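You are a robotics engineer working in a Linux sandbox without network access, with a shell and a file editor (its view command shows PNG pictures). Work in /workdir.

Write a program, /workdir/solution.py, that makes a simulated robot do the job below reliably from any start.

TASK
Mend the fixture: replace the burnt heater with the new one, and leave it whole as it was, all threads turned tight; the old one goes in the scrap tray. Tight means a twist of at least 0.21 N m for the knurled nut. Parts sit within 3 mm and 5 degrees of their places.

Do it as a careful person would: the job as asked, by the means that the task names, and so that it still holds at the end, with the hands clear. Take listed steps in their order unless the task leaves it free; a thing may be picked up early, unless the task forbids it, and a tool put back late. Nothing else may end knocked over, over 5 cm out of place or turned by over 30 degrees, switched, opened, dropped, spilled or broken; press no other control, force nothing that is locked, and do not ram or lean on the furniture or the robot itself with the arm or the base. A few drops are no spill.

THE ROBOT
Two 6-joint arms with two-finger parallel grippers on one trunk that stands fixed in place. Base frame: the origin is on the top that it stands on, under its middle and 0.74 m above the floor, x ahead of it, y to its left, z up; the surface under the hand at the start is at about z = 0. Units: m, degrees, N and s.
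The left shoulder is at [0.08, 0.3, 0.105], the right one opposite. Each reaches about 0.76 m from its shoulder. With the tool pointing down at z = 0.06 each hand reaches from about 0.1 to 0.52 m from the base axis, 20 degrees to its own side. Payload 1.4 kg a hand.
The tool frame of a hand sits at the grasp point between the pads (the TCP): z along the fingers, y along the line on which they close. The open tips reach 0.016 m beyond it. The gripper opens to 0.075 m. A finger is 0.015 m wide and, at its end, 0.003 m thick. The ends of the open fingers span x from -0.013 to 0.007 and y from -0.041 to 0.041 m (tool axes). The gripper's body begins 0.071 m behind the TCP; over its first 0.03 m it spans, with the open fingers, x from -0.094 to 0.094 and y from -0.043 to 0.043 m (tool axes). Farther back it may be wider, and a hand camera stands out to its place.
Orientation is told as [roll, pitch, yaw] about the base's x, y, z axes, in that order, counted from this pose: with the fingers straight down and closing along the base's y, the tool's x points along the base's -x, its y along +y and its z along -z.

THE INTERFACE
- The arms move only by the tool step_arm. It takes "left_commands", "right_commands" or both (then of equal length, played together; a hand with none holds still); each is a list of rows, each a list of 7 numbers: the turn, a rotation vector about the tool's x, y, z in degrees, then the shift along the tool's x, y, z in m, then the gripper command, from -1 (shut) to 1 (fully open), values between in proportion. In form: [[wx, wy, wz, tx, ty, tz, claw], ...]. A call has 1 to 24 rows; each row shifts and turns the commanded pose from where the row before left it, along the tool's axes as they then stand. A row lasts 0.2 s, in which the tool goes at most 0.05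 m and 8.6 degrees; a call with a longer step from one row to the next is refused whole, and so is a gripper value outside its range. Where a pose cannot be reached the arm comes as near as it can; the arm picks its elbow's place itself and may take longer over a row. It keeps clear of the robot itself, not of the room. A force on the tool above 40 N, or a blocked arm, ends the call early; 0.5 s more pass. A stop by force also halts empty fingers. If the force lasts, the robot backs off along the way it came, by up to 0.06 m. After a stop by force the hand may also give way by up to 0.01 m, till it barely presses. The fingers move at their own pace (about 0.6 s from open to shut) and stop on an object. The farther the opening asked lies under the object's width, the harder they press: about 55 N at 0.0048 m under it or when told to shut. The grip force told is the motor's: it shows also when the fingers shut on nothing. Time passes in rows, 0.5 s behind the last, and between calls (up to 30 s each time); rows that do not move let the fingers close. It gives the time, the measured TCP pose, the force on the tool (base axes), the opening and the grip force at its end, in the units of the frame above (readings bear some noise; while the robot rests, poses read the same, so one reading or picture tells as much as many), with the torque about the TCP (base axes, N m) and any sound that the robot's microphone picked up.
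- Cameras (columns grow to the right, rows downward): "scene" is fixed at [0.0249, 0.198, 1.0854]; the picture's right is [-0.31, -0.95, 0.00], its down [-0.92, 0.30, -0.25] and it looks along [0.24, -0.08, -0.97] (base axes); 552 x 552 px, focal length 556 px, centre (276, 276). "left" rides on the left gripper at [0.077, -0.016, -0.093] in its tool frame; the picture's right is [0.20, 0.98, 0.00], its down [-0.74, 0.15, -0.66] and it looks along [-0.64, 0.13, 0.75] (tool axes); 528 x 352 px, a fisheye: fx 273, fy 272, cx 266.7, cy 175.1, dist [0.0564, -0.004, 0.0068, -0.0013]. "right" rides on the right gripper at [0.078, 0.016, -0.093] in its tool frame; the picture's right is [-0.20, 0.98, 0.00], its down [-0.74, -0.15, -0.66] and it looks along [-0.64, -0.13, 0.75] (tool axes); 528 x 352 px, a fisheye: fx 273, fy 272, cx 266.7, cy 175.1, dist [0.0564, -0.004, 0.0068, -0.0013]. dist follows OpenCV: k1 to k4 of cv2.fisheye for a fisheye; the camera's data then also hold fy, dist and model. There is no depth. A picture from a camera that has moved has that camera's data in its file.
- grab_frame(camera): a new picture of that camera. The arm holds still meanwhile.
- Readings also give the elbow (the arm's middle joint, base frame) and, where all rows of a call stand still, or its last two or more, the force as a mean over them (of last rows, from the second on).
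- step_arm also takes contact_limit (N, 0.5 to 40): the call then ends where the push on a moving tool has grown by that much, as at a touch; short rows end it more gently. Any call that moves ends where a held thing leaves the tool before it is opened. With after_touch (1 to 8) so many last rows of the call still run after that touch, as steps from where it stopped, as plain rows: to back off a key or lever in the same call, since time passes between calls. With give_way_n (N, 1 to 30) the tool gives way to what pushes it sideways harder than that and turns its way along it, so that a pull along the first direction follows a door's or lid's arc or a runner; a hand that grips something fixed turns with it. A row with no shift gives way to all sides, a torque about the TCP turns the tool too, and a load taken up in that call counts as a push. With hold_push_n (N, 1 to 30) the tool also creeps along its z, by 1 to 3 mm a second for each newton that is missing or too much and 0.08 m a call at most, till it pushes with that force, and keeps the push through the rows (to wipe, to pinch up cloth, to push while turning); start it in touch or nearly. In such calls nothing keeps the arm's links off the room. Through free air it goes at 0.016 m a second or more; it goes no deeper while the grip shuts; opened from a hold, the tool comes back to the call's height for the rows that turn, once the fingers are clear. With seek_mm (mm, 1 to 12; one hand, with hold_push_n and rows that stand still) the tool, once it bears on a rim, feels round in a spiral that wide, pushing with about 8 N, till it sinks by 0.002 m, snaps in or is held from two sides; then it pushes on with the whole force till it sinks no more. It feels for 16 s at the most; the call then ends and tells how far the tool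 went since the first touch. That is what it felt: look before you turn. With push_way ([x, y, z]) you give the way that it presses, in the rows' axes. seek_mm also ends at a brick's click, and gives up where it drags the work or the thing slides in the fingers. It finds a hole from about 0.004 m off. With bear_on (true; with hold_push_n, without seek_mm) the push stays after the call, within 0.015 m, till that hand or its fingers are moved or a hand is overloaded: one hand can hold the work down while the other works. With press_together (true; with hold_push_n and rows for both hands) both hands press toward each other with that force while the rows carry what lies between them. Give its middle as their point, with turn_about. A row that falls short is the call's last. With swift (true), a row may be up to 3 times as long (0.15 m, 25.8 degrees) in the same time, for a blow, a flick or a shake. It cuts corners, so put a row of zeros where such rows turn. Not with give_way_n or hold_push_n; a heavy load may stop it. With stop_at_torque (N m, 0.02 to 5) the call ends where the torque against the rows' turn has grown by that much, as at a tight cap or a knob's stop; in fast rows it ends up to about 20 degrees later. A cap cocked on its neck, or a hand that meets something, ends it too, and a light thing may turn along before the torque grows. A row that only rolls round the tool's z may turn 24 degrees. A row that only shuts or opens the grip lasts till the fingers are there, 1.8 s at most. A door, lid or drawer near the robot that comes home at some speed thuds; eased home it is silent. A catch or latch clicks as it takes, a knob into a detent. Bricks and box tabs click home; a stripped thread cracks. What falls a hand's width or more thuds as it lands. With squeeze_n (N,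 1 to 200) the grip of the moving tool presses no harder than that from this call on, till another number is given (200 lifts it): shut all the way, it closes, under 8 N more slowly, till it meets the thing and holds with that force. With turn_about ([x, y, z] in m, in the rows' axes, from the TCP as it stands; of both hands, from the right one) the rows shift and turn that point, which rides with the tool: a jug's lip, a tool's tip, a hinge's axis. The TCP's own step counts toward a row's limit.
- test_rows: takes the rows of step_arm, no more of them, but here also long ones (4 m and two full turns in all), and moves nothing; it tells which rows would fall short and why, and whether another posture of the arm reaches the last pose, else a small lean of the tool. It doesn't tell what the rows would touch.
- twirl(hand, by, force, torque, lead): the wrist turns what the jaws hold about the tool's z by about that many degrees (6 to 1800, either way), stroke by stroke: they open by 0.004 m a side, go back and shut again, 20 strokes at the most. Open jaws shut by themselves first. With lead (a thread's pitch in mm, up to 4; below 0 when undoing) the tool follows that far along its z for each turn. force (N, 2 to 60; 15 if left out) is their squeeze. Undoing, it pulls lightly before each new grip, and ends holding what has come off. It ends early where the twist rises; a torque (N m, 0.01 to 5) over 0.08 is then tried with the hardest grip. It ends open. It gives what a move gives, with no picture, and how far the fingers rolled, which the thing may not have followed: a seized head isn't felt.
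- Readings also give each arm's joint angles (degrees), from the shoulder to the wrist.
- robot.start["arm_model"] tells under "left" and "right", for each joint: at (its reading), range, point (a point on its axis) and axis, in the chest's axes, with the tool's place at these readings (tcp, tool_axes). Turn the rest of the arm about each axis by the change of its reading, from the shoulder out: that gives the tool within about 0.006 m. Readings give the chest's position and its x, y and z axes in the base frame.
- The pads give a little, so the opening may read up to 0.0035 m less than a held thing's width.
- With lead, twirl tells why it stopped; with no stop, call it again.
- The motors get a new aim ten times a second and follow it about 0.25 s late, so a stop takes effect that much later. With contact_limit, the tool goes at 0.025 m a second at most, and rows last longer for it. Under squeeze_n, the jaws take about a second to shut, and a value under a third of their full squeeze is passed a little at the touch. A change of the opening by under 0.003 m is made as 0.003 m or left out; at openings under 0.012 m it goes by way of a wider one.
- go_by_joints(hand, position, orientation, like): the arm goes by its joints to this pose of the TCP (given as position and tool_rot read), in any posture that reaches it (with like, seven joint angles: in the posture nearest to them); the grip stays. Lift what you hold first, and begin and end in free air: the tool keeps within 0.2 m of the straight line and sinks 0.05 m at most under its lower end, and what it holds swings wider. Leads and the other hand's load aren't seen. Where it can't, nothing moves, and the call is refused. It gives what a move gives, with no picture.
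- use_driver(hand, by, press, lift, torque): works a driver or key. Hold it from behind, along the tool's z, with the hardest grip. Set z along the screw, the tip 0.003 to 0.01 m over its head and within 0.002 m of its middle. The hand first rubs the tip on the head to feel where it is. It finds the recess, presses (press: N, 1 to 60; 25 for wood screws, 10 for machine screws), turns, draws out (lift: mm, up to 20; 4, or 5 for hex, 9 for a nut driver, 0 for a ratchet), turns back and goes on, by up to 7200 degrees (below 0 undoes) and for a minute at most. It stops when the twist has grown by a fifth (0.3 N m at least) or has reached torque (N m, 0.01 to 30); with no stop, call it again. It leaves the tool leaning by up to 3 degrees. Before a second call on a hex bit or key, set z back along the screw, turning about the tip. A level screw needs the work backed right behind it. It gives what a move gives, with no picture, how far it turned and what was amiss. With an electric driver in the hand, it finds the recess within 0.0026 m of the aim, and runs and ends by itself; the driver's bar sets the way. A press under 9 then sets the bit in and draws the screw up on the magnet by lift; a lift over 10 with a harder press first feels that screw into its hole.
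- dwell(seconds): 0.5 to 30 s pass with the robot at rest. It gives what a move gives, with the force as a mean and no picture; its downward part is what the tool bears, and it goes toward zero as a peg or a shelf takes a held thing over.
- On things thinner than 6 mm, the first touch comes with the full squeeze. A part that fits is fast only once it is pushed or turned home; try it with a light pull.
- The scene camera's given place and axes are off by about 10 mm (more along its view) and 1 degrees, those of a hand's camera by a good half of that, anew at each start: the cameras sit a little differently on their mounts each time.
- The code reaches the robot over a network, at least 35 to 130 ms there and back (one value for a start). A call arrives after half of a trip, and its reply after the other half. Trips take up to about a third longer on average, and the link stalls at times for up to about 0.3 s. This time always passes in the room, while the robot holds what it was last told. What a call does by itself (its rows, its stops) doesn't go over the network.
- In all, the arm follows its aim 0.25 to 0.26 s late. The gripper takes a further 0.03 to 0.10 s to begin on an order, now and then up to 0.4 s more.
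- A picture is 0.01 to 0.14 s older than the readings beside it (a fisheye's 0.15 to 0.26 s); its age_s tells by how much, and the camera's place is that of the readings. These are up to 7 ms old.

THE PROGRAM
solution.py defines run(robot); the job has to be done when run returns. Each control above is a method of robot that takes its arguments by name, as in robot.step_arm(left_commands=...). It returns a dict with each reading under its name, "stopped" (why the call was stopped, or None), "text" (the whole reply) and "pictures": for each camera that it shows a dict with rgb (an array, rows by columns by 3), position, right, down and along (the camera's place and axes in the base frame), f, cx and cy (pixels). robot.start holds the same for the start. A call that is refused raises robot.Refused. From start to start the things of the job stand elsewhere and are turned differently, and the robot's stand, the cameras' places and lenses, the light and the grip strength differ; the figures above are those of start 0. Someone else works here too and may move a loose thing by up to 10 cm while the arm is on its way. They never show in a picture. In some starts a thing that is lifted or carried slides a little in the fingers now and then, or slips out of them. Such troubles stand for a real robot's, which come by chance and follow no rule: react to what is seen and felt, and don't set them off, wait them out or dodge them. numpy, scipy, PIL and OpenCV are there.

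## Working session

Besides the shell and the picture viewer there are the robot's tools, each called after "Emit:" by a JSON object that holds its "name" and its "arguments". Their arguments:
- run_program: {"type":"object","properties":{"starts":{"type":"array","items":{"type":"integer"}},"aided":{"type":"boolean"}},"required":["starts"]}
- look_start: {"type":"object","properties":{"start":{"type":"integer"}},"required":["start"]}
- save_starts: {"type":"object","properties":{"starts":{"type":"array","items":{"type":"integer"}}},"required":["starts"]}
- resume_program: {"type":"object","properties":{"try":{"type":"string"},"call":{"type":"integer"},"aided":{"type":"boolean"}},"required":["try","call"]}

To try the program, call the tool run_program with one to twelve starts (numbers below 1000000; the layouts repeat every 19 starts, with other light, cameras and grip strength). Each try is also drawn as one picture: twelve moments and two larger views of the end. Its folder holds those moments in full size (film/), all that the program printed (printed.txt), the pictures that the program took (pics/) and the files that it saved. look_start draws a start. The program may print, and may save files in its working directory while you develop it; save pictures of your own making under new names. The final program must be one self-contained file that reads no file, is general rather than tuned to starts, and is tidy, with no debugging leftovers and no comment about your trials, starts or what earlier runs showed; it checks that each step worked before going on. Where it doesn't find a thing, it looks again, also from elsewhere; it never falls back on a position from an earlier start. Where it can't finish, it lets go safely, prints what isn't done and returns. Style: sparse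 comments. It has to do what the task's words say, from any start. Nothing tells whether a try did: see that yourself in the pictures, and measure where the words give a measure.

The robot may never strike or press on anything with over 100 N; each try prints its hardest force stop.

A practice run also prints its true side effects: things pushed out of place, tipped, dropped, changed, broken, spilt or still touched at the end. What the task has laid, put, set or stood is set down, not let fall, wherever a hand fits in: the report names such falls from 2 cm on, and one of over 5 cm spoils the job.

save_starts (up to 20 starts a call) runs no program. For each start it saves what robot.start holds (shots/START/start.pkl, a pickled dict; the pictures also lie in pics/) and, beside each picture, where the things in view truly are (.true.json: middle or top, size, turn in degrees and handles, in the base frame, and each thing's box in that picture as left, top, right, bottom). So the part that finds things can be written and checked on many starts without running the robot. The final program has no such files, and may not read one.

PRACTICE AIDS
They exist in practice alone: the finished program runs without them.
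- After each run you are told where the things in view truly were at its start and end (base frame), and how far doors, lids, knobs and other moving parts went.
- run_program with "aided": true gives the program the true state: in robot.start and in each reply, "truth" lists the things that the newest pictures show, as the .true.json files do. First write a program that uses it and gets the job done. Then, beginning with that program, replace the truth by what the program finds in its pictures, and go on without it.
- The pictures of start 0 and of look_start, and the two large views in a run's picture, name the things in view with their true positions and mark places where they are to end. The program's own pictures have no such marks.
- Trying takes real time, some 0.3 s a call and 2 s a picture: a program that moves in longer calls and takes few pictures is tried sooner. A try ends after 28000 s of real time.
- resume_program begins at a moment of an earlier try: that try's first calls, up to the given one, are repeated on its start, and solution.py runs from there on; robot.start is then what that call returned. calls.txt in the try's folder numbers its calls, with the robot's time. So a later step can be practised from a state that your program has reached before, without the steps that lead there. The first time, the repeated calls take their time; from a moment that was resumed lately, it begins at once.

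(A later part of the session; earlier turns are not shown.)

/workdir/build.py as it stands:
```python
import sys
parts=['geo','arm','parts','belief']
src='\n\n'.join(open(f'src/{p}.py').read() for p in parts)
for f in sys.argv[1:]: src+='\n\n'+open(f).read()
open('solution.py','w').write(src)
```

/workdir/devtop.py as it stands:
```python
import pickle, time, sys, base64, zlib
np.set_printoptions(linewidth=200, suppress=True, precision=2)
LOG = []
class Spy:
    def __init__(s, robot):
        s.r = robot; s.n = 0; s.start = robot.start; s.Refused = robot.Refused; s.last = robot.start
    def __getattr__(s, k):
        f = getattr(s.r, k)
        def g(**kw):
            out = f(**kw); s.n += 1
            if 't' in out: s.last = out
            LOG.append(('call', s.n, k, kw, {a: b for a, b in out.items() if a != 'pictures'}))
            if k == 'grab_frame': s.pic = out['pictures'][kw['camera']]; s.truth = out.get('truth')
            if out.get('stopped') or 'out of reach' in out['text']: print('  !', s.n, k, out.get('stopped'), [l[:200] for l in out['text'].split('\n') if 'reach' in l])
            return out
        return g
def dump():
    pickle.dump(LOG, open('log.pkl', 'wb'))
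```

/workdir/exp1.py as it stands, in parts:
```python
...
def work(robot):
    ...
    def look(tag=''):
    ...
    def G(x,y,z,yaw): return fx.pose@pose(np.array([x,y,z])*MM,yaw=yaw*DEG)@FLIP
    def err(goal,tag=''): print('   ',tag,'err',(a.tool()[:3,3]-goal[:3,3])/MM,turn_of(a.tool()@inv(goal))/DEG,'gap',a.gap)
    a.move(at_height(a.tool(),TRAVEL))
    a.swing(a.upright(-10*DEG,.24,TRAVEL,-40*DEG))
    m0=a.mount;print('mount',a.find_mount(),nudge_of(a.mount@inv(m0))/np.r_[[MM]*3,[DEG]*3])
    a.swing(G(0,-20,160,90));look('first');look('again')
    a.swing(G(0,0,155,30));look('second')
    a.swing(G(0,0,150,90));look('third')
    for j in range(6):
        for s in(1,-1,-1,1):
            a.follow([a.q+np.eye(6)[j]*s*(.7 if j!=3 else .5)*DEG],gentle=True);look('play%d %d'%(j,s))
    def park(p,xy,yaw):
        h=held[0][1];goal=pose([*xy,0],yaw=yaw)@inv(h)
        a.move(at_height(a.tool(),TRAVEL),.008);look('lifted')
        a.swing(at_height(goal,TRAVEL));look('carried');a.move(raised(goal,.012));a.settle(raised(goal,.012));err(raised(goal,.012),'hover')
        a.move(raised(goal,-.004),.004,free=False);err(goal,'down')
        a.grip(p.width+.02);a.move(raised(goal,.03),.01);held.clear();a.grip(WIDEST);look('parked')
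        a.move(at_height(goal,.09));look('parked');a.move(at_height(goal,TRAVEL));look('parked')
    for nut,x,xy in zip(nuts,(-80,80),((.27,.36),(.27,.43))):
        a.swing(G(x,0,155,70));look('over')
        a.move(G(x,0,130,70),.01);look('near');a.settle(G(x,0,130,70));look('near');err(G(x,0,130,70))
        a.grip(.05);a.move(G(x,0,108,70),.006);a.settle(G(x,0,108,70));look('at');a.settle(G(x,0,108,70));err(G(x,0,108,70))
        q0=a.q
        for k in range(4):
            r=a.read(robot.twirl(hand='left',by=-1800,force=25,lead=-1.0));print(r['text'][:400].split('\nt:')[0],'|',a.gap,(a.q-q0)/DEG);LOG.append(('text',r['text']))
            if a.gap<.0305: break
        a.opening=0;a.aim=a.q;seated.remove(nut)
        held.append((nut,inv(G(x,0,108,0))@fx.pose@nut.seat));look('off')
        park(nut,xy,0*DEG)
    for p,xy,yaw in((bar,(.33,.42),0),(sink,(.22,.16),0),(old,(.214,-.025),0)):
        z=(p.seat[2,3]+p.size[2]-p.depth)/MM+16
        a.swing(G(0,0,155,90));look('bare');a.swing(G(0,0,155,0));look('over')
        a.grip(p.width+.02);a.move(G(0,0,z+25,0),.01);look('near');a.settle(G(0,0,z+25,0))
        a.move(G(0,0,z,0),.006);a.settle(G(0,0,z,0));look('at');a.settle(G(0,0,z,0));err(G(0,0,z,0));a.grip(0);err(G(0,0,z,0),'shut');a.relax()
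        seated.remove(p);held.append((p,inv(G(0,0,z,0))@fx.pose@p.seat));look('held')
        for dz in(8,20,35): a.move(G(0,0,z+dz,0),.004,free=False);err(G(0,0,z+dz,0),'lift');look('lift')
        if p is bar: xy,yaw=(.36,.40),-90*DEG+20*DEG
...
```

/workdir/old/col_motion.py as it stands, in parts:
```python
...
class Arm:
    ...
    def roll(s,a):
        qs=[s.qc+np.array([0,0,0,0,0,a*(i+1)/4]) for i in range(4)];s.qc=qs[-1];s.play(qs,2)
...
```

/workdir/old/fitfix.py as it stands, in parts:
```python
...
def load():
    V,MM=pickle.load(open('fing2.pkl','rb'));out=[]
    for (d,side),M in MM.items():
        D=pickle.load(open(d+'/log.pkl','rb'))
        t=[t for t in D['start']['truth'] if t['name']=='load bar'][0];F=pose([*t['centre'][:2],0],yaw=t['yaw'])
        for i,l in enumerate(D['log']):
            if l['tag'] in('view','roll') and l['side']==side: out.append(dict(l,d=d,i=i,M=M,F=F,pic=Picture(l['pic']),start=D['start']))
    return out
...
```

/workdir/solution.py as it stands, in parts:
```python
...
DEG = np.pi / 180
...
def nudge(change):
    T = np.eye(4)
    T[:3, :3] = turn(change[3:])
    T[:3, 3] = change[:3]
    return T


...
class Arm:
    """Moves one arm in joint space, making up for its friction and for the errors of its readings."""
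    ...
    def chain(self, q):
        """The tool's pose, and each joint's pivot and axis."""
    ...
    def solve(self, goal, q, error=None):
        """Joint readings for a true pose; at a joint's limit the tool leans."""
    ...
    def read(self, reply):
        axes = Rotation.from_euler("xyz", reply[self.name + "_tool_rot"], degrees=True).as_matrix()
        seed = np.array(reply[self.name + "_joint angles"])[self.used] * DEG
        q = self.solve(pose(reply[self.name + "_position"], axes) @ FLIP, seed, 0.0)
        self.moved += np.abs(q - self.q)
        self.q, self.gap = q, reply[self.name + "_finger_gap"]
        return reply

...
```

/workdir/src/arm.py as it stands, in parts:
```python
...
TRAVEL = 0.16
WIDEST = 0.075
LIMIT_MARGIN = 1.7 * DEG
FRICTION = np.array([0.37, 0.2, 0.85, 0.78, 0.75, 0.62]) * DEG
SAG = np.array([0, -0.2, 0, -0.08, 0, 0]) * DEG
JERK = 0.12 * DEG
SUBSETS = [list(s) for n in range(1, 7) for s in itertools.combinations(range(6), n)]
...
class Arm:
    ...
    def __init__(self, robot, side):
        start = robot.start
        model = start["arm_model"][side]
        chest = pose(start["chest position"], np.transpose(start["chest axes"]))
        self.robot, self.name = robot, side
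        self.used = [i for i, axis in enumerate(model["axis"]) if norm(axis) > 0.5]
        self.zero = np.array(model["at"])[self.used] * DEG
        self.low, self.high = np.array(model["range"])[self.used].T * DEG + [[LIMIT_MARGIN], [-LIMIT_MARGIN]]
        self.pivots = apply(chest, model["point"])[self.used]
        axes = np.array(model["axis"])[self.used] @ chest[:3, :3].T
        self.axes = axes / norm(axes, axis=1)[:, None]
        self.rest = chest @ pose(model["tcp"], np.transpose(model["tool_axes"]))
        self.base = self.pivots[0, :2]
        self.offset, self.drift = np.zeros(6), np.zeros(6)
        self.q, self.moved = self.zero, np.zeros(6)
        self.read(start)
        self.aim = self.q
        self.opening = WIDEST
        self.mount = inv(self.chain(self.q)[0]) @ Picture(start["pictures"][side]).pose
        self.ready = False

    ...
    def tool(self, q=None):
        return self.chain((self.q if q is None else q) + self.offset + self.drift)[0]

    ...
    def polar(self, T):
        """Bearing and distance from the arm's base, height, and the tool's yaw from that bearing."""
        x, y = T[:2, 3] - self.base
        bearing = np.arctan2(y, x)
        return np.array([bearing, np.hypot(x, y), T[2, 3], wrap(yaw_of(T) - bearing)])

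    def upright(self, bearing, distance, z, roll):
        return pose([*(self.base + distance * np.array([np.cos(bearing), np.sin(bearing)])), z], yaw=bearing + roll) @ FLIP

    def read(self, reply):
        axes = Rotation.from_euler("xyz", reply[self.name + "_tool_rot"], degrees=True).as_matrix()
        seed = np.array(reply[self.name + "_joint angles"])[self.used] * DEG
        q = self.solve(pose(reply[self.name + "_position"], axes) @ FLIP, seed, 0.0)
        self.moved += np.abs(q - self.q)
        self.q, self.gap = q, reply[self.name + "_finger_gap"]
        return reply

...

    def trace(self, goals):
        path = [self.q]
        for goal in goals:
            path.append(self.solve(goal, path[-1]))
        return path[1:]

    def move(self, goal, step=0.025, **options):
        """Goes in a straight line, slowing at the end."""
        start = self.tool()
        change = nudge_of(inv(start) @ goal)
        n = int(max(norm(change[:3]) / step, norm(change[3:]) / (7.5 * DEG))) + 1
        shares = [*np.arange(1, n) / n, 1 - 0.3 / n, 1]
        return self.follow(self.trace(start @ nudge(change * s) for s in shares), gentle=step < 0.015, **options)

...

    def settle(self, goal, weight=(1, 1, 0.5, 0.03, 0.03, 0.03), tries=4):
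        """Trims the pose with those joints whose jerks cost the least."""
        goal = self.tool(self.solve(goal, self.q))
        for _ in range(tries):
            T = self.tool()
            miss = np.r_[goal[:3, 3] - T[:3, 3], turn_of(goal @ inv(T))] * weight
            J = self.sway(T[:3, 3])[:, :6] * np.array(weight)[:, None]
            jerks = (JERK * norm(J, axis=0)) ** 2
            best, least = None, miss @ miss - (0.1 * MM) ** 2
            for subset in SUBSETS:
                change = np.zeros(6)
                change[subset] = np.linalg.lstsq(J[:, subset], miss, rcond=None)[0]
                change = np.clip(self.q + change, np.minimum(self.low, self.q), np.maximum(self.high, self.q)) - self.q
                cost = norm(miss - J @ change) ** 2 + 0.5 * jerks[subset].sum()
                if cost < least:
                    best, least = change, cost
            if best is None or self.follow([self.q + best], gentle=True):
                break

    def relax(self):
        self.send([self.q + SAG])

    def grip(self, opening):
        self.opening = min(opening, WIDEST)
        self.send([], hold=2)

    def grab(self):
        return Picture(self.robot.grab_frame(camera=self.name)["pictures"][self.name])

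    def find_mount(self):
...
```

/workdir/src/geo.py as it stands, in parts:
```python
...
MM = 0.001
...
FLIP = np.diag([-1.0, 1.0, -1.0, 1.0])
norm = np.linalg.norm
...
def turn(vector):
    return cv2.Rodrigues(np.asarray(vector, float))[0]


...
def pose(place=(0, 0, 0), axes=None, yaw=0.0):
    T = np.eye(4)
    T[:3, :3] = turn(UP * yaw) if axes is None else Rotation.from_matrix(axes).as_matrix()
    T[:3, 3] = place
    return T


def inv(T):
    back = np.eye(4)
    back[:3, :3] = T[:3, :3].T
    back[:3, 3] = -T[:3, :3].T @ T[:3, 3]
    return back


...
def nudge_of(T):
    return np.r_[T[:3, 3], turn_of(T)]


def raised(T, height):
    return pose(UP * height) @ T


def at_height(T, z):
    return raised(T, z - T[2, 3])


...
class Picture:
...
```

```bash
cd /workdir; cat > ana1.py <<'E'
from solution import *
L=pickle.load(open(sys.argv[1]+'/log.pkl','rb'))
side='left'
class R: start=dict(L[0][1],pictures=pickle.load(open('shots/0/start.pkl','rb'))['pictures'])
a=Arm(R,side);C=a.chain(a.q)[0];qa=a.q;rowsout=[]
for l in L:
    if l[0]!='call' or l[2]=='grab_frame': continue
    if l[2]!='step_arm': break
    rows=l[3].get(side+'_commands')
    if rows is None: continue
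    for r in rows: C=C@nudge(np.r_[r[3:6],np.array(r[:3])*DEG])
    q0=a.q;qa0=qa;a.read(l[4]);qa=a.solve(C,a.q,0.)
    Tq,pv,ax=a.chain(a.q);tau=np.c_[np.cross(ax,Tq[:3,3]-pv),ax]@np.r_[l[4][side+'_wrist_force'],l[4][side+'_torque']]
    print('%3d %2d'%(l[1],len(rows)),'daim',' '.join('%6.2f'%x for x in (qa-qa0)/DEG),'| dq',' '.join('%6.2f'%x for x in (a.q-q0)/DEG),'| lag',' '.join('%5.2f'%x for x in (qa-a.q)/DEG),'| tau',' '.join('%5.2f'%x for x in tau))
E
python3 ana1.py runs/007_start0
```

```text
  1  4 daim  -0.00  -2.77  -9.46   7.96   0.00   0.00 | dq   0.19  -1.34  -9.04   7.77   0.03  -0.01 | lag -0.19 -1.44 -0.42  0.18 -0.03  0.01 | tau -0.23  0.83  0.90  0.22  0.16 -0.07
  2 10 daim  15.72 -22.01  29.80  -4.86   1.47 -35.47 | dq  15.25 -22.41  28.48  -3.83   0.92 -34.85 | lag  0.28 -1.04  0.90 -0.85  0.52 -0.61 | tau -0.24 -0.34 -1.89 -1.19  0.26 -0.16
  3  2 daim  -0.00  -0.00   0.00  -0.00  -0.00  -0.00 | dq   0.07  -0.16   0.20  -0.32   0.05  -0.13 | lag  0.21 -0.87  0.70 -0.54  0.47 -0.48 | tau -0.20 -0.22 -1.62 -1.13  0.22 -0.16
  5  2 daim  -0.00   0.00  -0.00   0.00  -0.00  -0.00 | dq  -0.07   0.01  -0.01   0.06  -0.08  -0.17 | lag  0.28 -0.88  0.71 -0.59  0.55 -0.31 | tau  0.09 -0.14 -1.17 -0.84 -0.01 -0.09
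  7  2 daim   0.00  -0.00   0.00  -0.00   0.00   0.00 | dq   0.03   0.07  -0.03   0.04   0.06   0.03 | lag  0.25 -0.95  0.74 -0.64  0.50 -0.34 | tau -0.19  0.01 -0.70 -0.58  0.07 -0.03
  9  2 daim   0.00   0.00  -0.00   0.00   0.00   0.00 | dq   0.01  -0.02   0.02  -0.00   0.00   0.01 | lag  0.24 -0.93  0.72 -0.64  0.50 -0.35 | tau -0.16  0.01 -0.70 -0.60  0.11 -0.06
 11 10 daim   9.58  18.74 -21.19   4.59  -1.70  60.88 | dq   9.64  17.01 -19.16   3.22  -0.75  59.63 | lag  0.19  0.80 -1.32  0.73 -0.46  0.90 | tau -0.09  0.98  2.47  1.52  0.32 -0.22
 14 11 daim   6.89   0.38  -1.85  -2.37   4.19 -56.06 | dq   6.85   2.60  -4.36  -0.65   3.22 -54.29 | lag  0.23 -1.42  1.19 -0.99  0.52 -0.87 | tau  0.03 -0.75 -2.34 -1.74  0.12 -0.16
 16 11 daim  -7.85   0.30   1.01  -1.28  -1.86  53.72 | dq  -7.33   0.17   1.26  -1.61  -0.89  52.00 | lag -0.28 -1.29  0.94 -0.66 -0.46  0.84 | tau  0.26 -0.85 -2.54 -1.82 -0.10  0.10
 18  3 daim   1.37   0.01  -0.00  -0.00  -0.01  -0.00 | dq   0.87   0.06  -0.15   0.11   0.01   0.47 | lag  0.22 -1.34  1.09 -0.77 -0.48  0.37 | tau -0.29 -0.35 -2.08 -1.77  0.14  0.08
 20  3 daim  -1.39  -0.01   0.00   0.00   0.01   0.00 | dq  -0.81  -0.07   0.25  -0.08  -0.04   0.09 | lag -0.36 -1.28  0.84 -0.69 -0.43  0.28 | tau  0.15 -0.83 -2.28 -1.58 -0.10  0.11
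 22  3 daim  -0.73  -0.00   0.00   0.00   0.00   0.00 | dq  -0.79  -0.16   0.09  -0.02   0.04   0.01 | lag -0.30 -1.13  0.76 -0.67 -0.47  0.28 | tau  0.19 -0.73 -2.42 -1.81 -0.13  0.13
 24  3 daim   1.41   0.01  -0.00  -0.00  -0.01  -0.00 | dq   0.76  -0.02   0.11  -0.00  -0.04  -0.04 | lag  0.35 -1.10  0.64 -0.67 -0.44  0.31 | tau -0.47 -0.76 -2.24 -1.59  0.23 -0.00
 26  3 daim  -0.01   3.03   0.03  -0.02  -0.01  -0.00 | dq   0.09   0.95   0.19  -0.15   0.01  -0.00 | lag  0.25  0.98  0.48 -0.53 -0.45  0.31 | tau -0.15 -0.58 -0.16  0.35  0.12 -0.10
 28  3 daim   0.01  -3.18  -0.03   0.02   0.01   0.00 | dq   0.01  -0.74  -0.12   0.10   0.00  -0.00 | lag  0.26 -1.46  0.58 -0.61 -0.45  0.32 | tau -0.14 -0.48 -1.96 -1.56  0.05  0.02
 30  3 daim   0.00  -0.71  -0.01   0.00   0.00   0.00 | dq   0.03  -1.08   0.07  -0.06   0.03   0.01 | lag  0.23 -1.09  0.50 -0.55 -0.48  0.31 | tau -0.39 -0.86 -1.95 -1.21  0.16  0.02
 32  3 daim  -0.01   3.14   0.03  -0.02  -0.01  -0.00 | dq   0.03   1.06   0.18  -0.07  -0.07   0.05 | lag  0.19  0.99  0.35 -0.49 -0.42  0.26 | tau -0.12 -0.40  0.26  0.62  0.08 -0.08
 34  3 daim  -0.00  -0.00   1.33  -0.00  -0.00   0.00 | dq   0.06   0.06   0.78   0.05   0.05  -0.03 | lag  0.13  0.93  0.89 -0.54 -0.47  0.28 | tau -0.44 -0.65 -0.83 -0.27  0.26 -0.05
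 36  3 daim   0.00   0.00  -2.38   0.00   0.00  -0.00 | dq  -0.04  -0.08   0.05  -0.10  -0.05  -0.04 | lag  0.17  1.02 -1.54 -0.44 -0.41  0.32 | tau  0.02  0.93  2.13  1.43  0.14 -0.10
 38  3 daim   0.00   0.00  -0.45   0.00   0.00  -0.00 | dq   0.02   0.19  -0.82   0.09   0.02   0.01 | lag  0.15  0.83 -1.17 -0.54 -0.42  0.31 | tau  0.03  0.76  2.36  1.80  0.16 -0.18
 40  3 daim  -0.00  -0.00   2.37  -0.00  -0.00   0.00 | dq   0.07  -0.05   0.68  -0.09  -0.02  -0.02 | lag  0.07  0.88  0.53 -0.45 -0.41  0.33 | tau -0.45 -1.09 -1.00 -0.06  0.26 -0.06
 42  3 daim   0.00   0.00  -0.00   1.75  -0.00   0.01 | dq   0.02  -0.03   0.17   0.53   0.04   0.03 | lag  0.05  0.91  0.36  0.77 -0.45  0.31 | tau -0.26 -0.58 -0.39  0.02  0.10 -0.03
 44  3 daim  -0.00  -0.00   0.00  -2.05   0.00  -0.01 | dq  -0.01   0.01   0.07  -0.75  -0.04  -0.01 | lag  0.06  0.90  0.29 -0.54 -0.41  0.32 | tau -0.02 -0.69 -0.36  0.25  0.05 -0.04
 46  3 daim  -0.00  -0.00   0.00  -0.57   0.00  -0.00 | dq  -0.01   0.10  -0.03  -0.51  -0.02  -0.02 | lag  0.07  0.80  0.33 -0.60 -0.39  0.33 | tau  0.01 -0.60 -0.63 -0.09  0.05 -0.02
 48  3 daim   0.00   0.00  -0.00   2.06  -0.00   0.01 | dq   0.05  -0.04   0.01   0.70   0.04   0.06 | lag  0.02  0.84  0.32  0.76 -0.43  0.28 | tau -0.12 -0.88 -0.87 -0.20  0.09 -0.05
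 50  3 daim  -0.00   0.00  -0.00   0.00   2.04   0.00 | dq  -0.04   0.04   0.00   0.27   0.96  -0.02 | lag  0.06  0.81  0.31  0.50  0.66  0.30 | tau  0.04 -0.47 -0.07  0.24 -0.07 -0.04
 52  3 daim   0.00  -0.00   0.00  -0.01  -2.12  -0.00 | dq  -0.03   0.03  -0.01   0.11  -0.71   0.06 | lag  0.09  0.78  0.32  0.38 -0.75  0.24 | tau -0.14 -0.70 -0.31  0.26  0.18 -0.10
 54  3 daim   0.00  -0.00   0.00  -0.00  -0.70  -0.00 | dq   0.03  -0.04   0.05   0.02  -0.67  -0.08 | lag  0.06  0.82  0.27  0.35 -0.79  0.32 | tau -0.07 -0.04  0.26  0.23  0.11 -0.02
 56  3 daim  -0.00   0.00  -0.00   0.01   2.21   0.00 | dq   0.02   0.05  -0.04  -0.01   0.76   0.03 | lag  0.04  0.77  0.31  0.37  0.66  0.29 | tau -0.25 -0.66 -0.69 -0.20  0.06 -0.06
 58  3 daim   0.00  -0.00   0.00  -0.00   0.00   1.15 | dq  -0.07  -0.03   0.09   0.05   0.18   0.73 | lag  0.11  0.80  0.22  0.32  0.48  0.71 | tau -0.27 -0.31 -0.17  0.07  0.11 -0.09
 60  3 daim  -0.00   0.00  -0.00   0.00  -0.00  -1.93 | dq   0.06   0.03  -0.00   0.07   0.05  -0.84 | lag  0.05  0.77  0.22  0.25  0.42 -0.38 | tau  0.31  0.21  0.84  0.60 -0.15  0.01
 62  3 daim  -0.00   0.00  -0.00   0.00  -0.00  -0.74 | dq  -0.01   0.02  -0.02  -0.01   0.00  -0.51 | lag  0.07  0.75  0.24  0.27  0.42 -0.61 | tau -0.32 -0.42 -0.26  0.06  0.13 -0.02
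 64  3 daim   0.00  -0.00   0.00  -0.00   0.00   2.00 | dq   0.06   0.00   0.02   0.01  -0.00   0.86 | lag  0.01  0.75  0.22  0.25  0.43  0.53 | tau -0.28 -0.48 -0.16  0.21  0.11 -0.12
 66  6 daim -10.15  -7.85   5.42  -0.24  -0.03 -30.95 | dq  -9.79  -5.69   4.52  -0.49   0.29 -29.51 | lag -0.36 -1.42  1.11  0.50  0.10 -0.91 | tau  0.34 -0.74 -2.53 -1.85 -0.12  0.00
 68  6 daim  -0.28  -0.50   6.89  -7.58  -1.07  -0.35 | dq  -0.13  -0.79   7.21  -6.44  -0.11  -0.63 | lag -0.50 -1.12  0.80 -0.64 -0.86 -0.62 | tau  0.17 -0.63 -2.34 -1.63  0.05  0.01
 70  3 daim  -0.00   0.00  -0.00   0.00  -0.00   1.42 | dq  -0.26  -0.01   0.03  -0.06  -0.50   0.14 | lag -0.24 -1.11  0.77 -0.58 -0.35  0.66 | tau  0.22 -0.62 -2.19 -1.48  0.04 -0.06
 72  2 daim   0.00  -0.00   0.00  -0.00   0.00   0.00 | dq  -0.01  -0.02   0.05  -0.02   0.01   0.29 | lag -0.23 -1.09  0.72 -0.56 -0.36  0.37 | tau  0.25 -0.54 -2.31 -1.65  0.01 -0.08
 73  7 daim   0.66   2.49   4.86  -4.96   1.22  -1.11 | dq   0.30   0.55   4.80  -4.68   0.17  -0.30 | lag  0.13  0.85  0.78 -0.84  0.69 -0.44 | tau  0.04 -0.50 -0.20  0.30 -0.07  0.05
 74  3 daim  -0.00  -2.63  -0.00  -0.15   0.37   1.43 | dq  -0.03  -0.44  -0.14  -0.14   0.33   0.47 | lag  0.15 -1.35  0.91 -0.85  0.73  0.51 | tau  0.13 -0.50 -1.69 -1.10 -0.05 -0.10
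 75  3 daim   0.00   2.56  -0.00   1.67   0.00  -1.41 | dq   0.02   0.05   0.19   0.33   0.05  -0.48 | lag  0.13  1.16  0.72  0.48  0.68 -0.42 | tau  0.05 -0.78 -0.60  0.08 -0.11  0.05
 76  3 daim  -0.00  -0.00  -0.00  -1.92   0.00   1.46 | dq  -0.05   0.22  -0.03  -0.57  -0.03   0.55 | lag  0.18  0.94  0.75 -0.87  0.71  0.49 | tau -0.05 -0.78 -0.57  0.21  0.04 -0.10
 77  3 daim  -0.00  -2.53   0.01   1.67  -0.00  -1.29 | dq  -0.05  -0.56   0.04   0.19  -0.05  -0.55 | lag  0.23 -1.03  0.71  0.61  0.76 -0.24 | tau  0.07 -0.38 -2.11 -1.71 -0.06  0.02
 79  3 daim  -0.00   2.60  -0.01  -0.00  -1.88  -0.01 | dq   0.24   0.67   0.03   0.24  -0.30   0.04 | lag -0.01  0.90  0.67  0.38 -0.83 -0.29 | tau -0.17 -0.44 -0.10  0.23  0.13  0.04
 80  3 daim   0.00  -2.65   0.01  -1.56   1.92   0.01 | dq  -0.11  -0.48  -0.08  -0.29   0.31  -0.11 | lag  0.10 -1.27  0.76 -0.89  0.79 -0.17 | tau  0.10 -0.28 -1.71 -1.31 -0.11  0.05
 81  3 daim  -0.00   2.53  -0.01   1.67  -0.02   1.45 | dq   0.01   0.66   0.06   0.60   0.15   0.71 | lag  0.09  0.60  0.69  0.17  0.62  0.56 | tau  0.04 -0.41 -0.03  0.28 -0.09 -0.01
 82  3 daim   0.00  -2.79   0.05  -1.99  -1.60  -1.71 | dq  -0.01  -0.96   0.04  -0.90  -0.20  -0.70 | lag  0.09 -1.23  0.70 -0.91 -0.78 -0.44 | tau -0.06 -0.21 -1.55 -1.21  0.16 -0.01
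```

```bash
cd /workdir; python3 - <<'E'
import re
s=open('src/arm.py').read()
s=s.replace('''FRICTION = np.array([0.37, 0.2, 0.85, 0.78, 0.75, 0.62]) * DEG
SAG = np.array([0, -0.2, 0, -0.08, 0, 0]) * DEG
''','''FRICTION = np.array([0.3, 0.2, 0.92, 0.68, 0.7, 0.52]) * DEG
SAG = np.array([0, -0.17, -0.15, 0, 0, 0]) * DEG
BACKLASH = np.array([0.18, 0.05, 0.04, 0.1, 0.13, 0.09]) * DEG
''')
s=s.replace('''        self.read(start)
        self.aim = self.q
        self.opening = WIDEST
        self.mount = inv(self.chain(self.q)[0]) @ Picture(start["pictures"][side]).pose
''','''        self.motor = self.aim = self.q
        self.opening, self.gap = WIDEST, start[side + "_finger_gap"]
        self.mount = self.told_mount = inv(self.rest) @ Picture(start["pictures"][side]).pose
''')
a=s.index('    def read(self');b=s.index('    def trace(')
s=s[:a]+'''    def note(self, told, seed):
        """Takes in a reading of the tool's pose; each link trails its motor by the backlash."""
        self.motor = self.solve(told, seed, 0.0)
        q = np.clip(self.q, self.motor - BACKLASH, self.motor + BACKLASH)
        self.moved, self.q = self.moved + np.abs(q - self.q), q

    def band(self, q):
        """How far each joint's aim has to lead its motor before that moves."""
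        return FRICTION + np.eye(6)[1] * 2.9 * DEG * self.polar(self.chain(q)[0])[1]

    def send(self, aims, hold=2, swift=False, **options):
        """Plays joint aims as rows; gives the reason if they were cut short."""
        rows, last, claw = [], self.chain(self.aim)[0], 2 * self.opening / WIDEST - 1
        for aim in aims:
            T = self.chain(aim)[0]
            shift, spin = np.split(nudge_of(inv(last) @ T), 2)
            n = int(max(norm(spin) / ((20 if swift else 8.3) * DEG), norm(shift) / 0.048)) + 1
            rows += [np.r_[spin / n / DEG, shift / n @ turn(spin * i / n), claw] for i in range(n)]
            last, self.aim = T, aim
        rows += [np.r_[np.zeros(6), claw]] * hold
        for chunk in np.array_split(np.array(rows), (len(rows) + 23) // 24):
            reply = self.robot.step_arm(**{self.name + "_commands": chunk.tolist()}, swift=swift, **options)
            axes = Rotation.from_euler("xyz", reply[self.name + "_tool_rot"], degrees=True).as_matrix()
            self.note(pose(reply[self.name + "_position"], axes) @ FLIP, np.array(reply[self.name + "_joint angles"])[self.used] * DEG)
            self.gap = reply[self.name + "_finger_gap"]
            if reply["stopped"] or "out of reach" in reply["text"]:
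                self.aim = self.motor
                return reply["stopped"] or "out of reach"
        return None

    def follow(self, path, free=True, gentle=False, **options):
        """Follows joint angles. In free air, where the motors come to rest tells where their aim is."""
        before, anchor, aim, way, aims = self.motor, self.q, self.aim, np.zeros(6), []
        for q in path:
            moves = np.abs(q - anchor) > 0.06 * DEG
            now = np.where(moves, np.sign(q - anchor), way)
            self.q, way = np.where(now != way, anchor, self.q), now
            lead = way * (self.band(q) + BACKLASH) + SAG
            if gentle and not aims:
                aims.append(np.where(moves, anchor + lead, aim))
            aim, anchor = np.where(moves, q + lead, aim), np.where(moves, q, anchor)
            aims.append(aim)
        stop = self.send(aims, **options)
        if free and not stop:
            band, lag = self.band(self.q), self.aim - self.motor - SAG
            slid = (way != 0) & (np.abs(self.motor - before) > 0.08 * DEG)
            self.aim = self.motor + SAG + np.where(slid, 0.3 * lag + 0.7 * way * band, np.clip(lag, -1.2 * band, 1.2 * band))
        return stop

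'''+s[b:]
s=s.replace('''    def settle(''','''    def roll(self, place, roll, rise=0.0, **options):
        """Turns the upright tool about the plumb line through a place."""
        start = self.polar(place)
        start[3] = self.polar(self.tool())[3]
        change = np.array([0, 0, rise, roll - start[3]])
        n = int(abs(change[3]) / (15 * DEG)) + 1
        shares = [0.3 / n, *np.arange(1, n) / n, 1 - 0.3 / n, 1]
        return self.follow(self.trace(self.upright(*(start + change * s)) for s in shares), swift=True, **options)

    def settle(''')
s=s.replace("self.send([self.q + SAG])","self.send([self.motor + SAG])")
s=s.replace('''        return Picture(self.robot.grab_frame(camera=self.name)["pictures"][self.name])
''','''        picture = Picture(self.robot.grab_frame(camera=self.name)["pictures"][self.name])
        self.note(picture.pose @ inv(self.told_mount), self.motor)
        return picture
''')
s=s.replace("self.send([], hold=2)","self.send([], hold=1)")
open('src/arm.py','w').write(s)
s=open('exp1.py').read()
a=s.index("    for j in range(6):");b=s.index("    def park(")
s=s[:a]+s[b:]
a=s.index("        a.grip(.05);");b=s.index("        park(nut,xy")
s=s[:a]+'''        a.grip(.044);a.move(G(x,0,108,70),.006);a.settle(G(x,0,108,70));look('at')
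        done=0
        for k in range(30):
            z=108+done/360*1.2;P=G(x,0,z,0)
            a.roll(P,-115*DEG);err(a.upright(*a.polar(P)[:3],-115*DEG),'back')
            if k%3==0: look('stroke');print('      ',[(t['centre'],t['yaw']) for t in robot.truth if 'nut' in t['name']])
            a.grip(0);y0=a.polar(a.tool())[3];z0=a.tool()[2,3];h=inv(a.tool())@raised(fx.pose@nut.seat,(z-108)*MM)
            a.roll(P,115*DEG,.001,free=False);done+=(a.polar(a.tool())[3]-y0)/DEG;err(a.upright(*a.polar(P)[:3],115*DEG),'turned %d'%done)
            z1=a.tool()[2,3];aim=a.aim;a.move(raised(a.tool(),.008),.004,free=False);rise=a.tool()[2,3]-z1;print('      rise',rise/MM)
            if rise>.005: break
            a.send([aim]);a.grip(.044)
        seated.remove(nut);held.append((nut,h));look('off')
'''+s[b:]
s=s.replace("a.settle(G(x,0,130,70));look('near');err(G(x,0,130,70))","a.settle(G(x,0,130,70));err(G(x,0,130,70))")
s=s.replace("        a.move(at_height(a.tool(),TRAVEL),.008);look('lifted')","        if a.move(at_height(a.tool(),TRAVEL),.008): raise Trouble\n        look('lifted')")
s=s.replace("goal=pose([*xy,0],yaw=yaw)@inv(h)","goal=pose([*xy,0],yaw=yaw)@inv(h)\n        if p.name=='nut': goal=pose([*xy,goal[2,3]])@FLIP")
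open('exp1.py','w').write(s)
E
python3 build.py devtop.py exp1.py
```

```text
(no output)
```

Emit:
{"name": "run_program", "arguments": {"starts": [0], "aided": true}}

```text
start 0: the program ran to its end; ended at 653 s after 374 calls; force stops 0; side effects: none; picture: runs/009_start0/film.png
truly, at the start (base frame, m): new heater middle [0.244, -0.161, 0.014], turned -27.0 degrees; sample heat sink middle [0.35, 0.15, 0.059], turned -90.0 degrees; load bar middle [0.35, 0.15, 0.079], turned -90.0 degrees; knurled nut middle [0.35, 0.23, 0.097], turned -90.0 degrees; knurled nut middle [0.35, 0.07, 0.097], turned -90.0 degrees; mend scrap top [0.214, -0.025, 0.004], turned 80.0 degrees; fixture leaflet middle [0.57, 0.286, 0.133], turned -94.0 degrees; wipe carton middle [0.615, -0.29, 0.055], turned -94.0 degrees; scrap tray middle [0.214, -0.025, 0.014], turned 80.0 degrees; solder spool middle [0.64, 0.64, 0.02], turned -70.0 degrees
truly, at the end (base frame, m): new heater middle [0.244, -0.161, 0.014], turned -27.0 degrees; sample heat sink middle [0.238, 0.193, 0.014], turned -91.0 degrees; load bar middle [0.363, 0.404, 0.006], turned -71.0 degrees; knurled nut middle [0.269, 0.36, 0.012], turned -59.0 degrees; knurled nut middle [0.271, 0.43, 0.012], turned -40.0 degrees; burnt heater middle [0.218, -0.02, 0.018], turned -90.0 degrees; mend scrap top [0.214, -0.025, 0.004], turned 80.0 degrees; wipe carton middle [0.615, -0.29, 0.055], turned -94.0 degrees; scrap tray middle [0.214, -0.025, 0.014], turned 80.0 degrees; fixture leaflet middle [0.57, 0.286, 0.133], turned -94.0 degrees
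 -111.95  160.5 ] 0.1s
304 bare found 0.77 len 351 moved [ 0.87 -0.36  0.65] [-0.02 -0.35 -0.03] tool [  0.75   0.97 157.06] 0.3s
306 over found 0.79 len 277 moved [-1.23  0.68 -0.71] [ 0.52  0.19 -0.02] tool [ -1.63   0.55 155.11] 0.3s
309 near found 0.74 len 347 moved [ 0.58  1.79 -0.33] [ 0.24 -0.04  0.08] tool [ 0.2   1.76 69.18] 0.3s
319 at found 0.71 len 374 moved [-0.16  1.13 -1.41] [ 0.15  0.22 -0.04] tool [ 1.27  1.51 44.81] 0.1s
     err [-0.43  0.48 -1.13] [-0.22 -0.02 -0.02] gap 0.0517
    shut err [-1.43  0.72 -1.22] [-0.18  0.23  0.08] gap 0.0316
326 held found 0.77 len 295 moved [-0.02 -0.24  0.17] [-0.1  -0.02  0.04] tool [ 0.85  0.22 44.79] 0.1s
    lift err [-2.24  0.8  -3.92] [-0.05  0.64  0.12] gap 0.0316
328 lift found 0.79 len 291 moved [ 0.32 -0.17 -0.46] [-0.05 -0.06 -0.  ] tool [ 0.42 -0.47 49.81] 0.0s
    lift err [-2.33  1.09 -4.91] [0.17 0.87 0.12] gap 0.0316
330 lift found 0.78 len 274 moved [-0.22 -0.15 -0.25] [-0.03  0.04 -0.02] tool [ 0.18 -1.08 61.04] 0.0s
    lift err [-1.81  0.53 -4.38] [0.21 0.8  0.06] gap 0.0316
332 lift found 0.80 len 248 moved [-0.31 -0.41 -0.11] [-0.   -0.   -0.08] tool [ 0.93 -0.76 76.68] 0.1s
334 lifted found 0.89 len 169 moved [-0.06 -0.44  0.46] [-0.04 -0.11  0.07] tool [  2.07  -0.18 156.92] 0.1s
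336 carried found 0.80 len 78 moved [-2.13  1.51 -2.61] [ 0.82  0.52 -0.26] tool [ 174.03 -137.98  156.6 ] 0.2s
    hover err [-0.09 -0.06 -0.61] [-0.83  0.2  -0.14] gap 0.0316
    down err [-0.15  0.58  4.15] [-0.46  0.11 -0.17] gap 0.0316
345 parked found 0.86 len 77 moved [ 0.24  2.77 -3.4 ] [ 0.71  0.47 -0.18] tool [ 172.41 -134.67   65.66] 0.2s
347 parked found 0.79 len 97 moved [-0.53  0.11 -0.89] [ 0.27 -0.08 -0.19] tool [ 174.19 -134.96   93.16] 0.1s
349 parked found 0.81 len 74 moved [-1.18  0.51 -0.77] [ 0.3   0.19 -0.06] tool [ 173.36 -137.23  163.75] 0.1s
353 empty found 0.80 len 295 moved [ 1.59 -1.6   1.44] [-0.31 -0.66  0.08] tool [  3.17   3.18 159.56] 0.2s
357 empty found 0.82 len 235 moved [-0.9   1.06 -0.81] [ 0.51  0.18 -0.07] tool [  0.91  -0.1  150.18] 0.2s
361 empty found 0.81 len 337 moved [ 0.75 -0.89 -0.19] [-0.2  -0.19 -0.03] tool [  2.01 -28.82 130.88] 0.2s
365 empty found 0.79 len 342 moved [-0.07 -0.2   0.44] [-0.11 -0.07  0.03] tool [-59.68   0.3  135.38] 0.2s
369 empty found 0.78 len 366 moved [ 0.74 -0.23 -0.56] [ 0.04 -0.19 -0.1 ] tool [ 59.21   1.9  132.87] 0.3s
373 empty found 0.79 len 276 moved [ 0.12 -0.24 -0.59] [-0.02 -0.   -0.03] tool [  0.5  -70.67 126.03] 0.2s
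```

```bash
cd /workdir; cut -c1-190 runs/009_start0/printed.txt | head -150
```

```text
mount 0.8421066604824584 [ 6.23  0.71  0.94 -0.19  0.07 -0.01]
12 first found 0.74 len 547 moved [-0.99 -0.08  1.04] [-1.62  2.01  1.74] tool [  0.06 -21.64 158.98] 0.5s
13 again found 0.74 len 547 moved [-0.01 -0.07  0.01] [0.   0.01 0.02] tool [  0.19 -21.61 159.03] 0.0s
15 second found 0.67 len 489 moved [-1.95  0.39 -1.42] [0.42 0.36 0.18] tool [ -0.39  -1.13 153.75] 0.3s
17 third found 0.74 len 583 moved [ 0.69 -0.72  0.85] [-0.29 -0.13 -0.15] tool [  2.21   1.23 152.88] 0.3s
19 over found 0.72 len 563 moved [ 0.13 -0.42  1.32] [-0.15 -0.15  0.15] tool [-80.96   0.03 156.47] 0.3s
21 near found 0.73 len 610 moved [-0.18  0.4   0.39] [-0.01  0.   -0.02] tool [-79.91  -0.48 129.89] 0.1s
     err [ 0.52 -0.1   0.04] [-0.31  0.06  0.08] gap 0.0748
32 at found 0.70 len 672 moved [-0.13  0.67 -0.42] [-0.01  0.03  0.04] tool [-80.47  -0.73 107.75] 0.1s
    back err [-1.26 -1.53 -0.25] [-0.19  0.18  0.05] gap 0.0437
34 stroke found 0.69 len 420 moved [-2.26  2.52 -0.25] [ 0.27 -0.18 -0.01] tool [-79.33  -1.02 107.64] 0.3s
       [([0.35, 0.23, 0.097], -90.0), ([0.35, 0.07, 0.097], -90.0)]
    turned 227 err [-3.65  2.86 -1.86] [ 0.59  0.36 -1.86] gap 0.0288
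      rise -0.08276919179281417
    back err [-0.99  0.05  0.06] [-0.32  0.19  0.21] gap 0.0437
    turned 456 err [-2.6   2.82 -0.98] [ 1.02  0.37 -1.35] gap 0.029
      rise 0.44278779167489235
    back err [-0.19 -0.22  0.47] [-0.16  0.07  0.21] gap 0.044
    turned 684 err [-2.8   2.82 -0.74] [ 1.01  0.36 -1.55] gap 0.029
      rise 0.16176158612350722
    back err [-0.48 -1.18 -0.98] [ 0.1   0.23 -0.29] gap 0.044
53 stroke found 0.61 len 420 moved [-1.74  1.7   0.62] [ 0.21 -0.26 -0.05] tool [-77.63   0.9  110.39] 0.3s
       [([0.35, 0.23, 0.099], -123.0), ([0.35, 0.07, 0.097], -90.0)]
    turned 911 err [-3.66  3.11 -1.69] [ 0.94  0.37 -2.05] gap 0.0288
      rise 0.060080743998505715
    back err [-0.49 -1.    0.27] [-0.37  0.1   0.19] gap 0.0438
    turned 1139 err [-3.33  3.14 -1.01] [ 1.63  0.63 -1.56] gap 0.0286
      rise 0.12066868140141185
    back err [0.1  0.14 0.87] [ 0.34  0.03 -0.21] gap 0.0435
    turned 1368 err [-3.14  1.48 -0.4 ] [ 0.31  0.06 -1.75] gap 0.0287
      rise 0.260888961885572
    back err [-0.41  0.78 -0.16] [-0.09  0.13  0.3 ] gap 0.0435
72 stroke found 0.60 len 411 moved [-0.72  0.85  0.6 ] [ 0.1  -0.27 -0.03] tool [-79.57   1.31 112.9 ] 0.2s
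       [([0.35, 0.23, 0.102], -156.0), ([0.35, 0.07, 0.097], -90.0)]
    turned 1595 err [-2.83  1.51 -1.89] [ 0.83  0.13 -2.34] gap 0.0288
      rise 0.40995151121885065
    back err [ 0.02 -0.16  0.43] [ 0.12  0.05 -0.2 ] gap 0.0438
    turned 1824 err [-2.43  1.03 -0.83] [ 0.46 -0.02 -1.95] gap 0.029
      rise 0.4830965934854853
    back err [0.13 0.13 0.06] [-0.  -0.1 -0.1] gap 0.044
    turned 2052 err [-2.54  1.04 -1.02] [ 0.74  0.14 -1.75] gap 0.0288
      rise 0.17410447638058213
    back err [ 0.23 -0.96 -0.97] [-0.09  0.1  -0.1 ] gap 0.044
91 stroke found 0.60 len 414 moved [-0.86  0.73  0.63] [ 0.2  -0.17 -0.06] tool [-78.05   1.43 114.65] 0.3s
       [([0.35, 0.23, 0.104], 172.0), ([0.35, 0.07, 0.097], -90.0)]
    turned 2282 err [ 0.38 -0.93  1.5 ] [-0.04 -0.02 -0.28] gap 0.0286
      rise 8.56081318049208
95 off found 0.71 len 279 moved [ 3.2  -0.08  2.03] [-0.44 -0.6   0.26] tool [-77.1    3.29 127.3 ] 0.3s
97 lifted found 0.72 len 244 moved [0.55 0.   0.91] [-0.06 -0.16 -0.04] tool [-76.7    3.   159.36] 0.1s
99 carried found 0.71 len 319 moved [ 1.43 -1.62  1.66] [-0.59 -0.51  0.31] tool [-210.78  -78.15  162.51] 0.3s
    hover err [-0.08  0.05  0.42] [0.41 0.17 0.21] gap 0.0286
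    down err [-1.48 -0.67  0.16] [ 0.04  0.22 -0.11] gap 0.0286
108 parked found 0.63 len 231 moved [ 1.02 -0.26  1.01] [-0.34 -0.24 -0.08] tool [-211.19  -78.65   53.23] 0.3s
110 parked found 0.69 len 289 moved [0.5  0.17 0.04] [-0.09 -0.09  0.16] tool [-211.4   -78.99   90.85] 0.1s
112 parked found 0.70 len 326 moved [ 0.99 -0.96  0.83] [-0.27 -0.33  0.05] tool [-211.    -78.71  159.9 ] 0.1s
114 over found 0.71 len 529 moved [-0.37 -0.5  -3.11] [ 0.44  0.34 -0.28] tool [ 80.61  -2.12 150.  ] 0.3s
116 near found 0.72 len 612 moved [ 0.52  0.88 -0.35] [0.09 0.08 0.19] tool [ 79.12   2.03 129.93] 0.1s
     err [ 0.31  0.08 -0.07] [-0.62  0.71  0.37] gap 0.0746
125 at found 0.71 len 651 moved [ 0.42  0.32 -1.27] [ 0.11  0.09 -0.08] tool [ 79.3   -0.1  107.42] 0.1s
    back err [ 1.39 -1.57  0.15] [ 0.03 -0.33  0.09] gap 0.0435
127 stroke found 0.64 len 455 moved [-1.91  2.42 -3.4 ] [0.74 0.13 0.23] tool [ 80.59   1.36 108.66] 0.3s
       [([0.269, 0.36, 0.012], -59.0), ([0.35, 0.07, 0.097], -90.0)]
    turned 228 err [-1.84  1.29 -1.39] [ 0.07  0.13 -1.36] gap 0.0288
      rise -0.005697371204593793
    back err [ 0.65 -0.96  0.8 ] [-0.26 -0.19  0.2 ] gap 0.044
    turned 457 err [-1.45  1.87 -0.57] [ 0.15  0.01 -1.3 ] gap 0.029
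      rise 0.3805430718325925
    back err [ 0.74 -0.65 -0.95] [-0.09 -0.11 -0.09] gap 0.044
    turned 685 err [-1.27  1.74 -2.01] [ 0.28  0.18 -1.4 ] gap 0.029
      rise 0.5297509382136828
    back err [-0.35 -0.37  0.19] [-0.09 -0.11  0.01] gap 0.044
146 stroke found 0.57 len 446 moved [-1.25  1.92 -3.14] [0.58 0.21 0.16] tool [ 82.23   1.27 111.75] 0.2s
       [([0.269, 0.36, 0.012], -59.0), ([0.35, 0.07, 0.099], -130.0)]
    turned 914 err [-1.26  1.81 -0.14] [ 0.25  0.01 -1.57] gap 0.029
      rise 0.2890380469711129
    back err [-1.12 -1.08  0.22] [-0.25  0.43  0.11] gap 0.044
    turned 1143 err [-0.94  3.24 -0.94] [ 0.56 -0.05 -0.94] gap 0.0288
      rise -0.13958430321583948
    back err [-1.01 -0.78  0.33] [-0.17  0.24  0.01] gap 0.0438
    turned 1372 err [-0.94  3.23 -0.8 ] [ 0.56 -0.05 -0.94] gap 0.0286
      rise 0.08543678979475167
    back err [0.19 0.3  0.56] [-0.05  0.2  -0.09] gap 0.0445
165 stroke found 0.56 len 442 moved [-1.01  1.8  -2.82] [0.67 0.11 0.12] tool [ 81.6    1.53 113.67] 0.3s
       [([0.269, 0.36, 0.012], -59.0), ([0.35, 0.07, 0.102], -162.0)]
    turned 1601 err [-1.4   2.05 -1.03] [ 0.43 -0.03 -1.01] gap 0.0287
      rise 0.2399106111366789
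    back err [ 0.52  0.85 -0.35] [0.09 0.11 0.06] gap 0.0437
    turned 1830 err [-1.98  0.93 -1.37] [ 0.17  0.14 -0.88] gap 0.0288
      rise 0.30156205268212777
    back err [-1.14 -0.25  0.42] [-0.26 -0.29  0.14] gap 0.044
    turned 2059 err [-1.71  2.81 -0.95] [ 0.63  0.   -1.29] gap 0.029
      rise 0.8912504166081608
    back err [-0.89  1.55 -1.47] [0.32 0.1  0.06] gap 0.044
184 stroke found 0.56 len 439 moved [-0.43  1.58 -2.62] [0.58 0.05 0.15] tool [ 80.48   0.73 114.17] 0.2s
       [([0.269, 0.36, 0.012], -59.0), ([0.35, 0.07, 0.104], 166.0)]
    turned 2289 err [-0.93  0.28  0.69] [-0.05  0.58 -0.17] gap 0.0288
      rise 9.018964329571263
188 off found 0.75 len 219 moved [ 1.45 -0.76 -0.49] [-0.08 -0.19  0.08] tool [ 83.09  -1.76 127.53] 0.2s
190 lifted found 0.72 len 224 moved [ 0.03 -0.17  0.74] [-0.09 -0.05  0.01] tool [ 83.49  -3.14 157.65] 0.1s
192 carried found 0.71 len 212 moved [ 1.96 -1.32  2.33] [-0.49 -0.9   0.12] tool [-283.51  -77.65  165.32] 0.3s
    hover err [ 0.33 -0.7  -0.58] [-0.25 -0.1  -0.14] gap 0.0288
    down err [-1.18 -0.97  1.15] [-0.18 -0.    0.15] gap 0.0288
202 parked found 0.72 len 71 moved [ 2.08 -0.44  0.63] [-0.39 -0.67 -0.08] tool [-282.87  -77.65   53.5 ] 0.3s
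204 parked found 0.71 len 141 moved [ 0.45 -0.01  0.57] [-0.2  -0.22 -0.  ] tool [-280.63  -75.85   92.06] 0.1s
206 parked found 0.72 len 217 moved [ 0.79 -0.37  0.88] [-0.2  -0.35  0.08] tool [-281.65  -77.52  160.47] 0.1s
208 bare found 0.77 len 506 moved [ 0.27 -0.53 -0.46] [-0.14  0.2  -0.1 ] tool [  3.    -3.81 152.66] 0.3s
210 over found 0.76 len 322 moved [-1.44  0.62 -1.06] [0.58 0.2  0.08] tool [ -3.26   2.09 155.47] 0.3s
213 near found 0.80 len 337 moved [ 0.33  0.04 -0.49] [ 0.18 -0.09 -0.03] tool [  1.16   2.62 117.78] 0.1s
223 at found 0.73 len 354 moved [ 0.05  0.28 -0.84] [-0.05  0.15 -0.02] tool [ 0.64  1.98 91.81] 0.1s
     err [ 0.99 -0.12 -0.77] [ 0.24 -0.15  0.18] gap 0.0459
    shut err [-1.38  0.95 -0.52] [0.57 0.33 0.38] gap 0.0253
230 held found 0.77 len 147 moved [-0.05  0.03  0.52] [ 0.05 -0.01  0.06] tool [-0.11 -0.31 92.9 ] 0.1s
    lift err [-1.26  0.69 -2.86] [-0.05  0.77  0.29] gap 0.0253
232 lift found 0.81 len 133 moved [ 0.42 -0.06 -0.26] [ 0.05 -0.04 -0.06] tool [ 0.5   0.47 97.9 ] 0.0s
    lift err [-0.59  0.56 -1.57] [-0.04  0.66  0.1 ] gap 0.0253
234 lift found 0.82 len 125 moved [-0.24  0.2  -0.61] [0.12 0.12 0.06] tool [  0.25   0.64 111.41] 0.0s
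    lift err [-0.55  1.01 -2.49] [0.16 0.68 0.21] gap 0.0253
236 lift found 0.82 len 118 moved [-0.04 -0.27  0.48] [-0.02 -0.04 -0.02] tool [  0.34   0.54 125.94] 0.0s
238 lifted found 0.73 len 70 moved [ 0.11 -0.43  0.04] [-0.09 -0.03  0.04] tool [  1.73   2.23 157.83] 0.1s
240 carried found 0.73 len 154 moved [ 0.71 -1.81  0.74] [-0.59 -0.34 -0.04] tool [-252.59   10.43  162.  ] 0.1s
    hover err [ 0.06 -0.6  -0.17] [0.   0.01 0.03] gap 0.0253
    down err [ 0.08  1.06 -0.4 ] [ 0.47  0.26 -0.16] gap 0.0253
250 parked found 0.87 len 18 moved [0. 0. 0.] [0. 0. 0.] tool [-252.44   15.73   55.1 ] 0.1s
252 parked found 0.73 len 47 moved [0.7  0.31 1.32] [-0.15 -0.35  0.18] tool [-252.05   14.51   95.13] 0.1s
254 parked found 0.75 len 80 moved [ 0.66 -0.12  1.25] [-0.22 -0.41  0.07] tool [-251.41   13.61  159.06] 0.1s
256 bare found 0.74 len 352 moved [ 0.33 -0.6  -0.44] [ 0.01 -0.06 -0.08] tool [  0.9   -0.53 152.2 ] 0.3s
258 over found 0.67 len 221 moved [-1.18  0.03 -0.9 ] [ 0.6   0.19 -0.06] tool [  0.36   0.11 155.66] 0.3s
261 near found 0.66 len 224 moved [0.32 1.44 0.22] [0.31 0.05 0.07] tool [ 1.72  1.88 95.9 ] 0.3s
271 at found 0.70 len 198 moved [ 0.06  0.67 -0.81] [ 0.15  0.19 -0.06] tool [ 0.27  0.4  71.03] 0.2s
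     err [ 0.18  0.28 -0.04] [-0.74 -0.27 -0.3 ] gap 0.075
    shut err [-0.16  0.74 -0.14] [-0.68 -0.19 -0.19] gap 0.0538
278 held found 0.90 len 90 moved [-0.33  0.25  0.02] [0.02 0.07 0.06] tool [-0.16  0.25 71.02] 0.1s
    lift err [-1.65  0.72 -6.62] [0.24 0.8  0.13] gap 0.0538
280 lift found 0.90 len 89 moved [ 0.83 -0.26 -0.15] [-0.08 -0.18  0.06] tool [ 1.06  0.17 72.73] 0.1s
    lift err [-1.52  0.4  -6.61] [ 0.48  1.08 -0.16] gap 0.0538
282 lift found 0.92 len 79 moved [-0.06 -0.12 -0.5 ] [-0.01  0.03  0.1 ] tool [ 0.87 -0.05 84.96] 0.1s
    lift err [-1.25  0.08 -6.35] [0.43 1.   0.05] gap 0.0538
284 lift found 0.94 len 61 moved [-0.06 -0.07  0.06] [-0.02  0.    0.03] tool [  0.94  -0.07 100.65] 0.1s
286 lifted found 0.94 len 53 moved [-0.36 -0.42  0.77] [-0.09 -0.05 -0.03] tool [  2.65   0.54 155.66] 0.1s
288 carried found 0.71 len 230 moved [-0.88 -0.03 -1.01] [0.14 0.25 0.04] tool [ -40.76 -117.29  157.93] 0.2s
    hover err [-0.64  0.14  0.15] [ 0.24  0.05 -0.6 ] gap 0.0538
    down err [-0.47 -0.04  1.59] [ 0.03 -0.12 -0.33] gap 0.0538
298 parked found 0.67 len 295 moved [-0.77  2.07 -1.79] [0.42 0.13 0.23] tool [ -42.56 -112.44   57.89] 0.3s
300 parked found 0.70 len 317 moved [-0.65 -0.07 -0.11] [ 0.07  0.06 -0.12] tool [ -38.85 -113.76   92.79] 0.1s
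302 parked found 0.75 len 293 moved [-0.5  -0.64  0.18] [-0.01 -0.03 -0.17] tool [ -38.69 -111.95  160.5 ] 0.1s
304 bare found 0.77 len 351 moved [ 0.87 -0.36  0.65] [-0.02 -0.35 -0.03] tool [  0.75   0.97 157.06] 0.3s
306 over found 0.79 len 277 moved [-1.23  0.68 -0.71] [ 0.52  0.19 -0.02] tool [ -1.63   0.55 155.11] 0.3s
309 near found 0.74 len 347 moved [ 0.58  1.79 -0.33] [ 0.24 -0.04  0.08] tool [ 0.2   1.76 69.18] 0.3s
319 at found 0.71 len 374 moved [-0.16  1.13 -1.41] [ 0.15  0.22 -0.04] tool [ 1.27  1.51 44.81] 0.1s
     err [-0.43  0.48 -1.13] [-0.22 -0.02 -0.02] gap 0.0517
```

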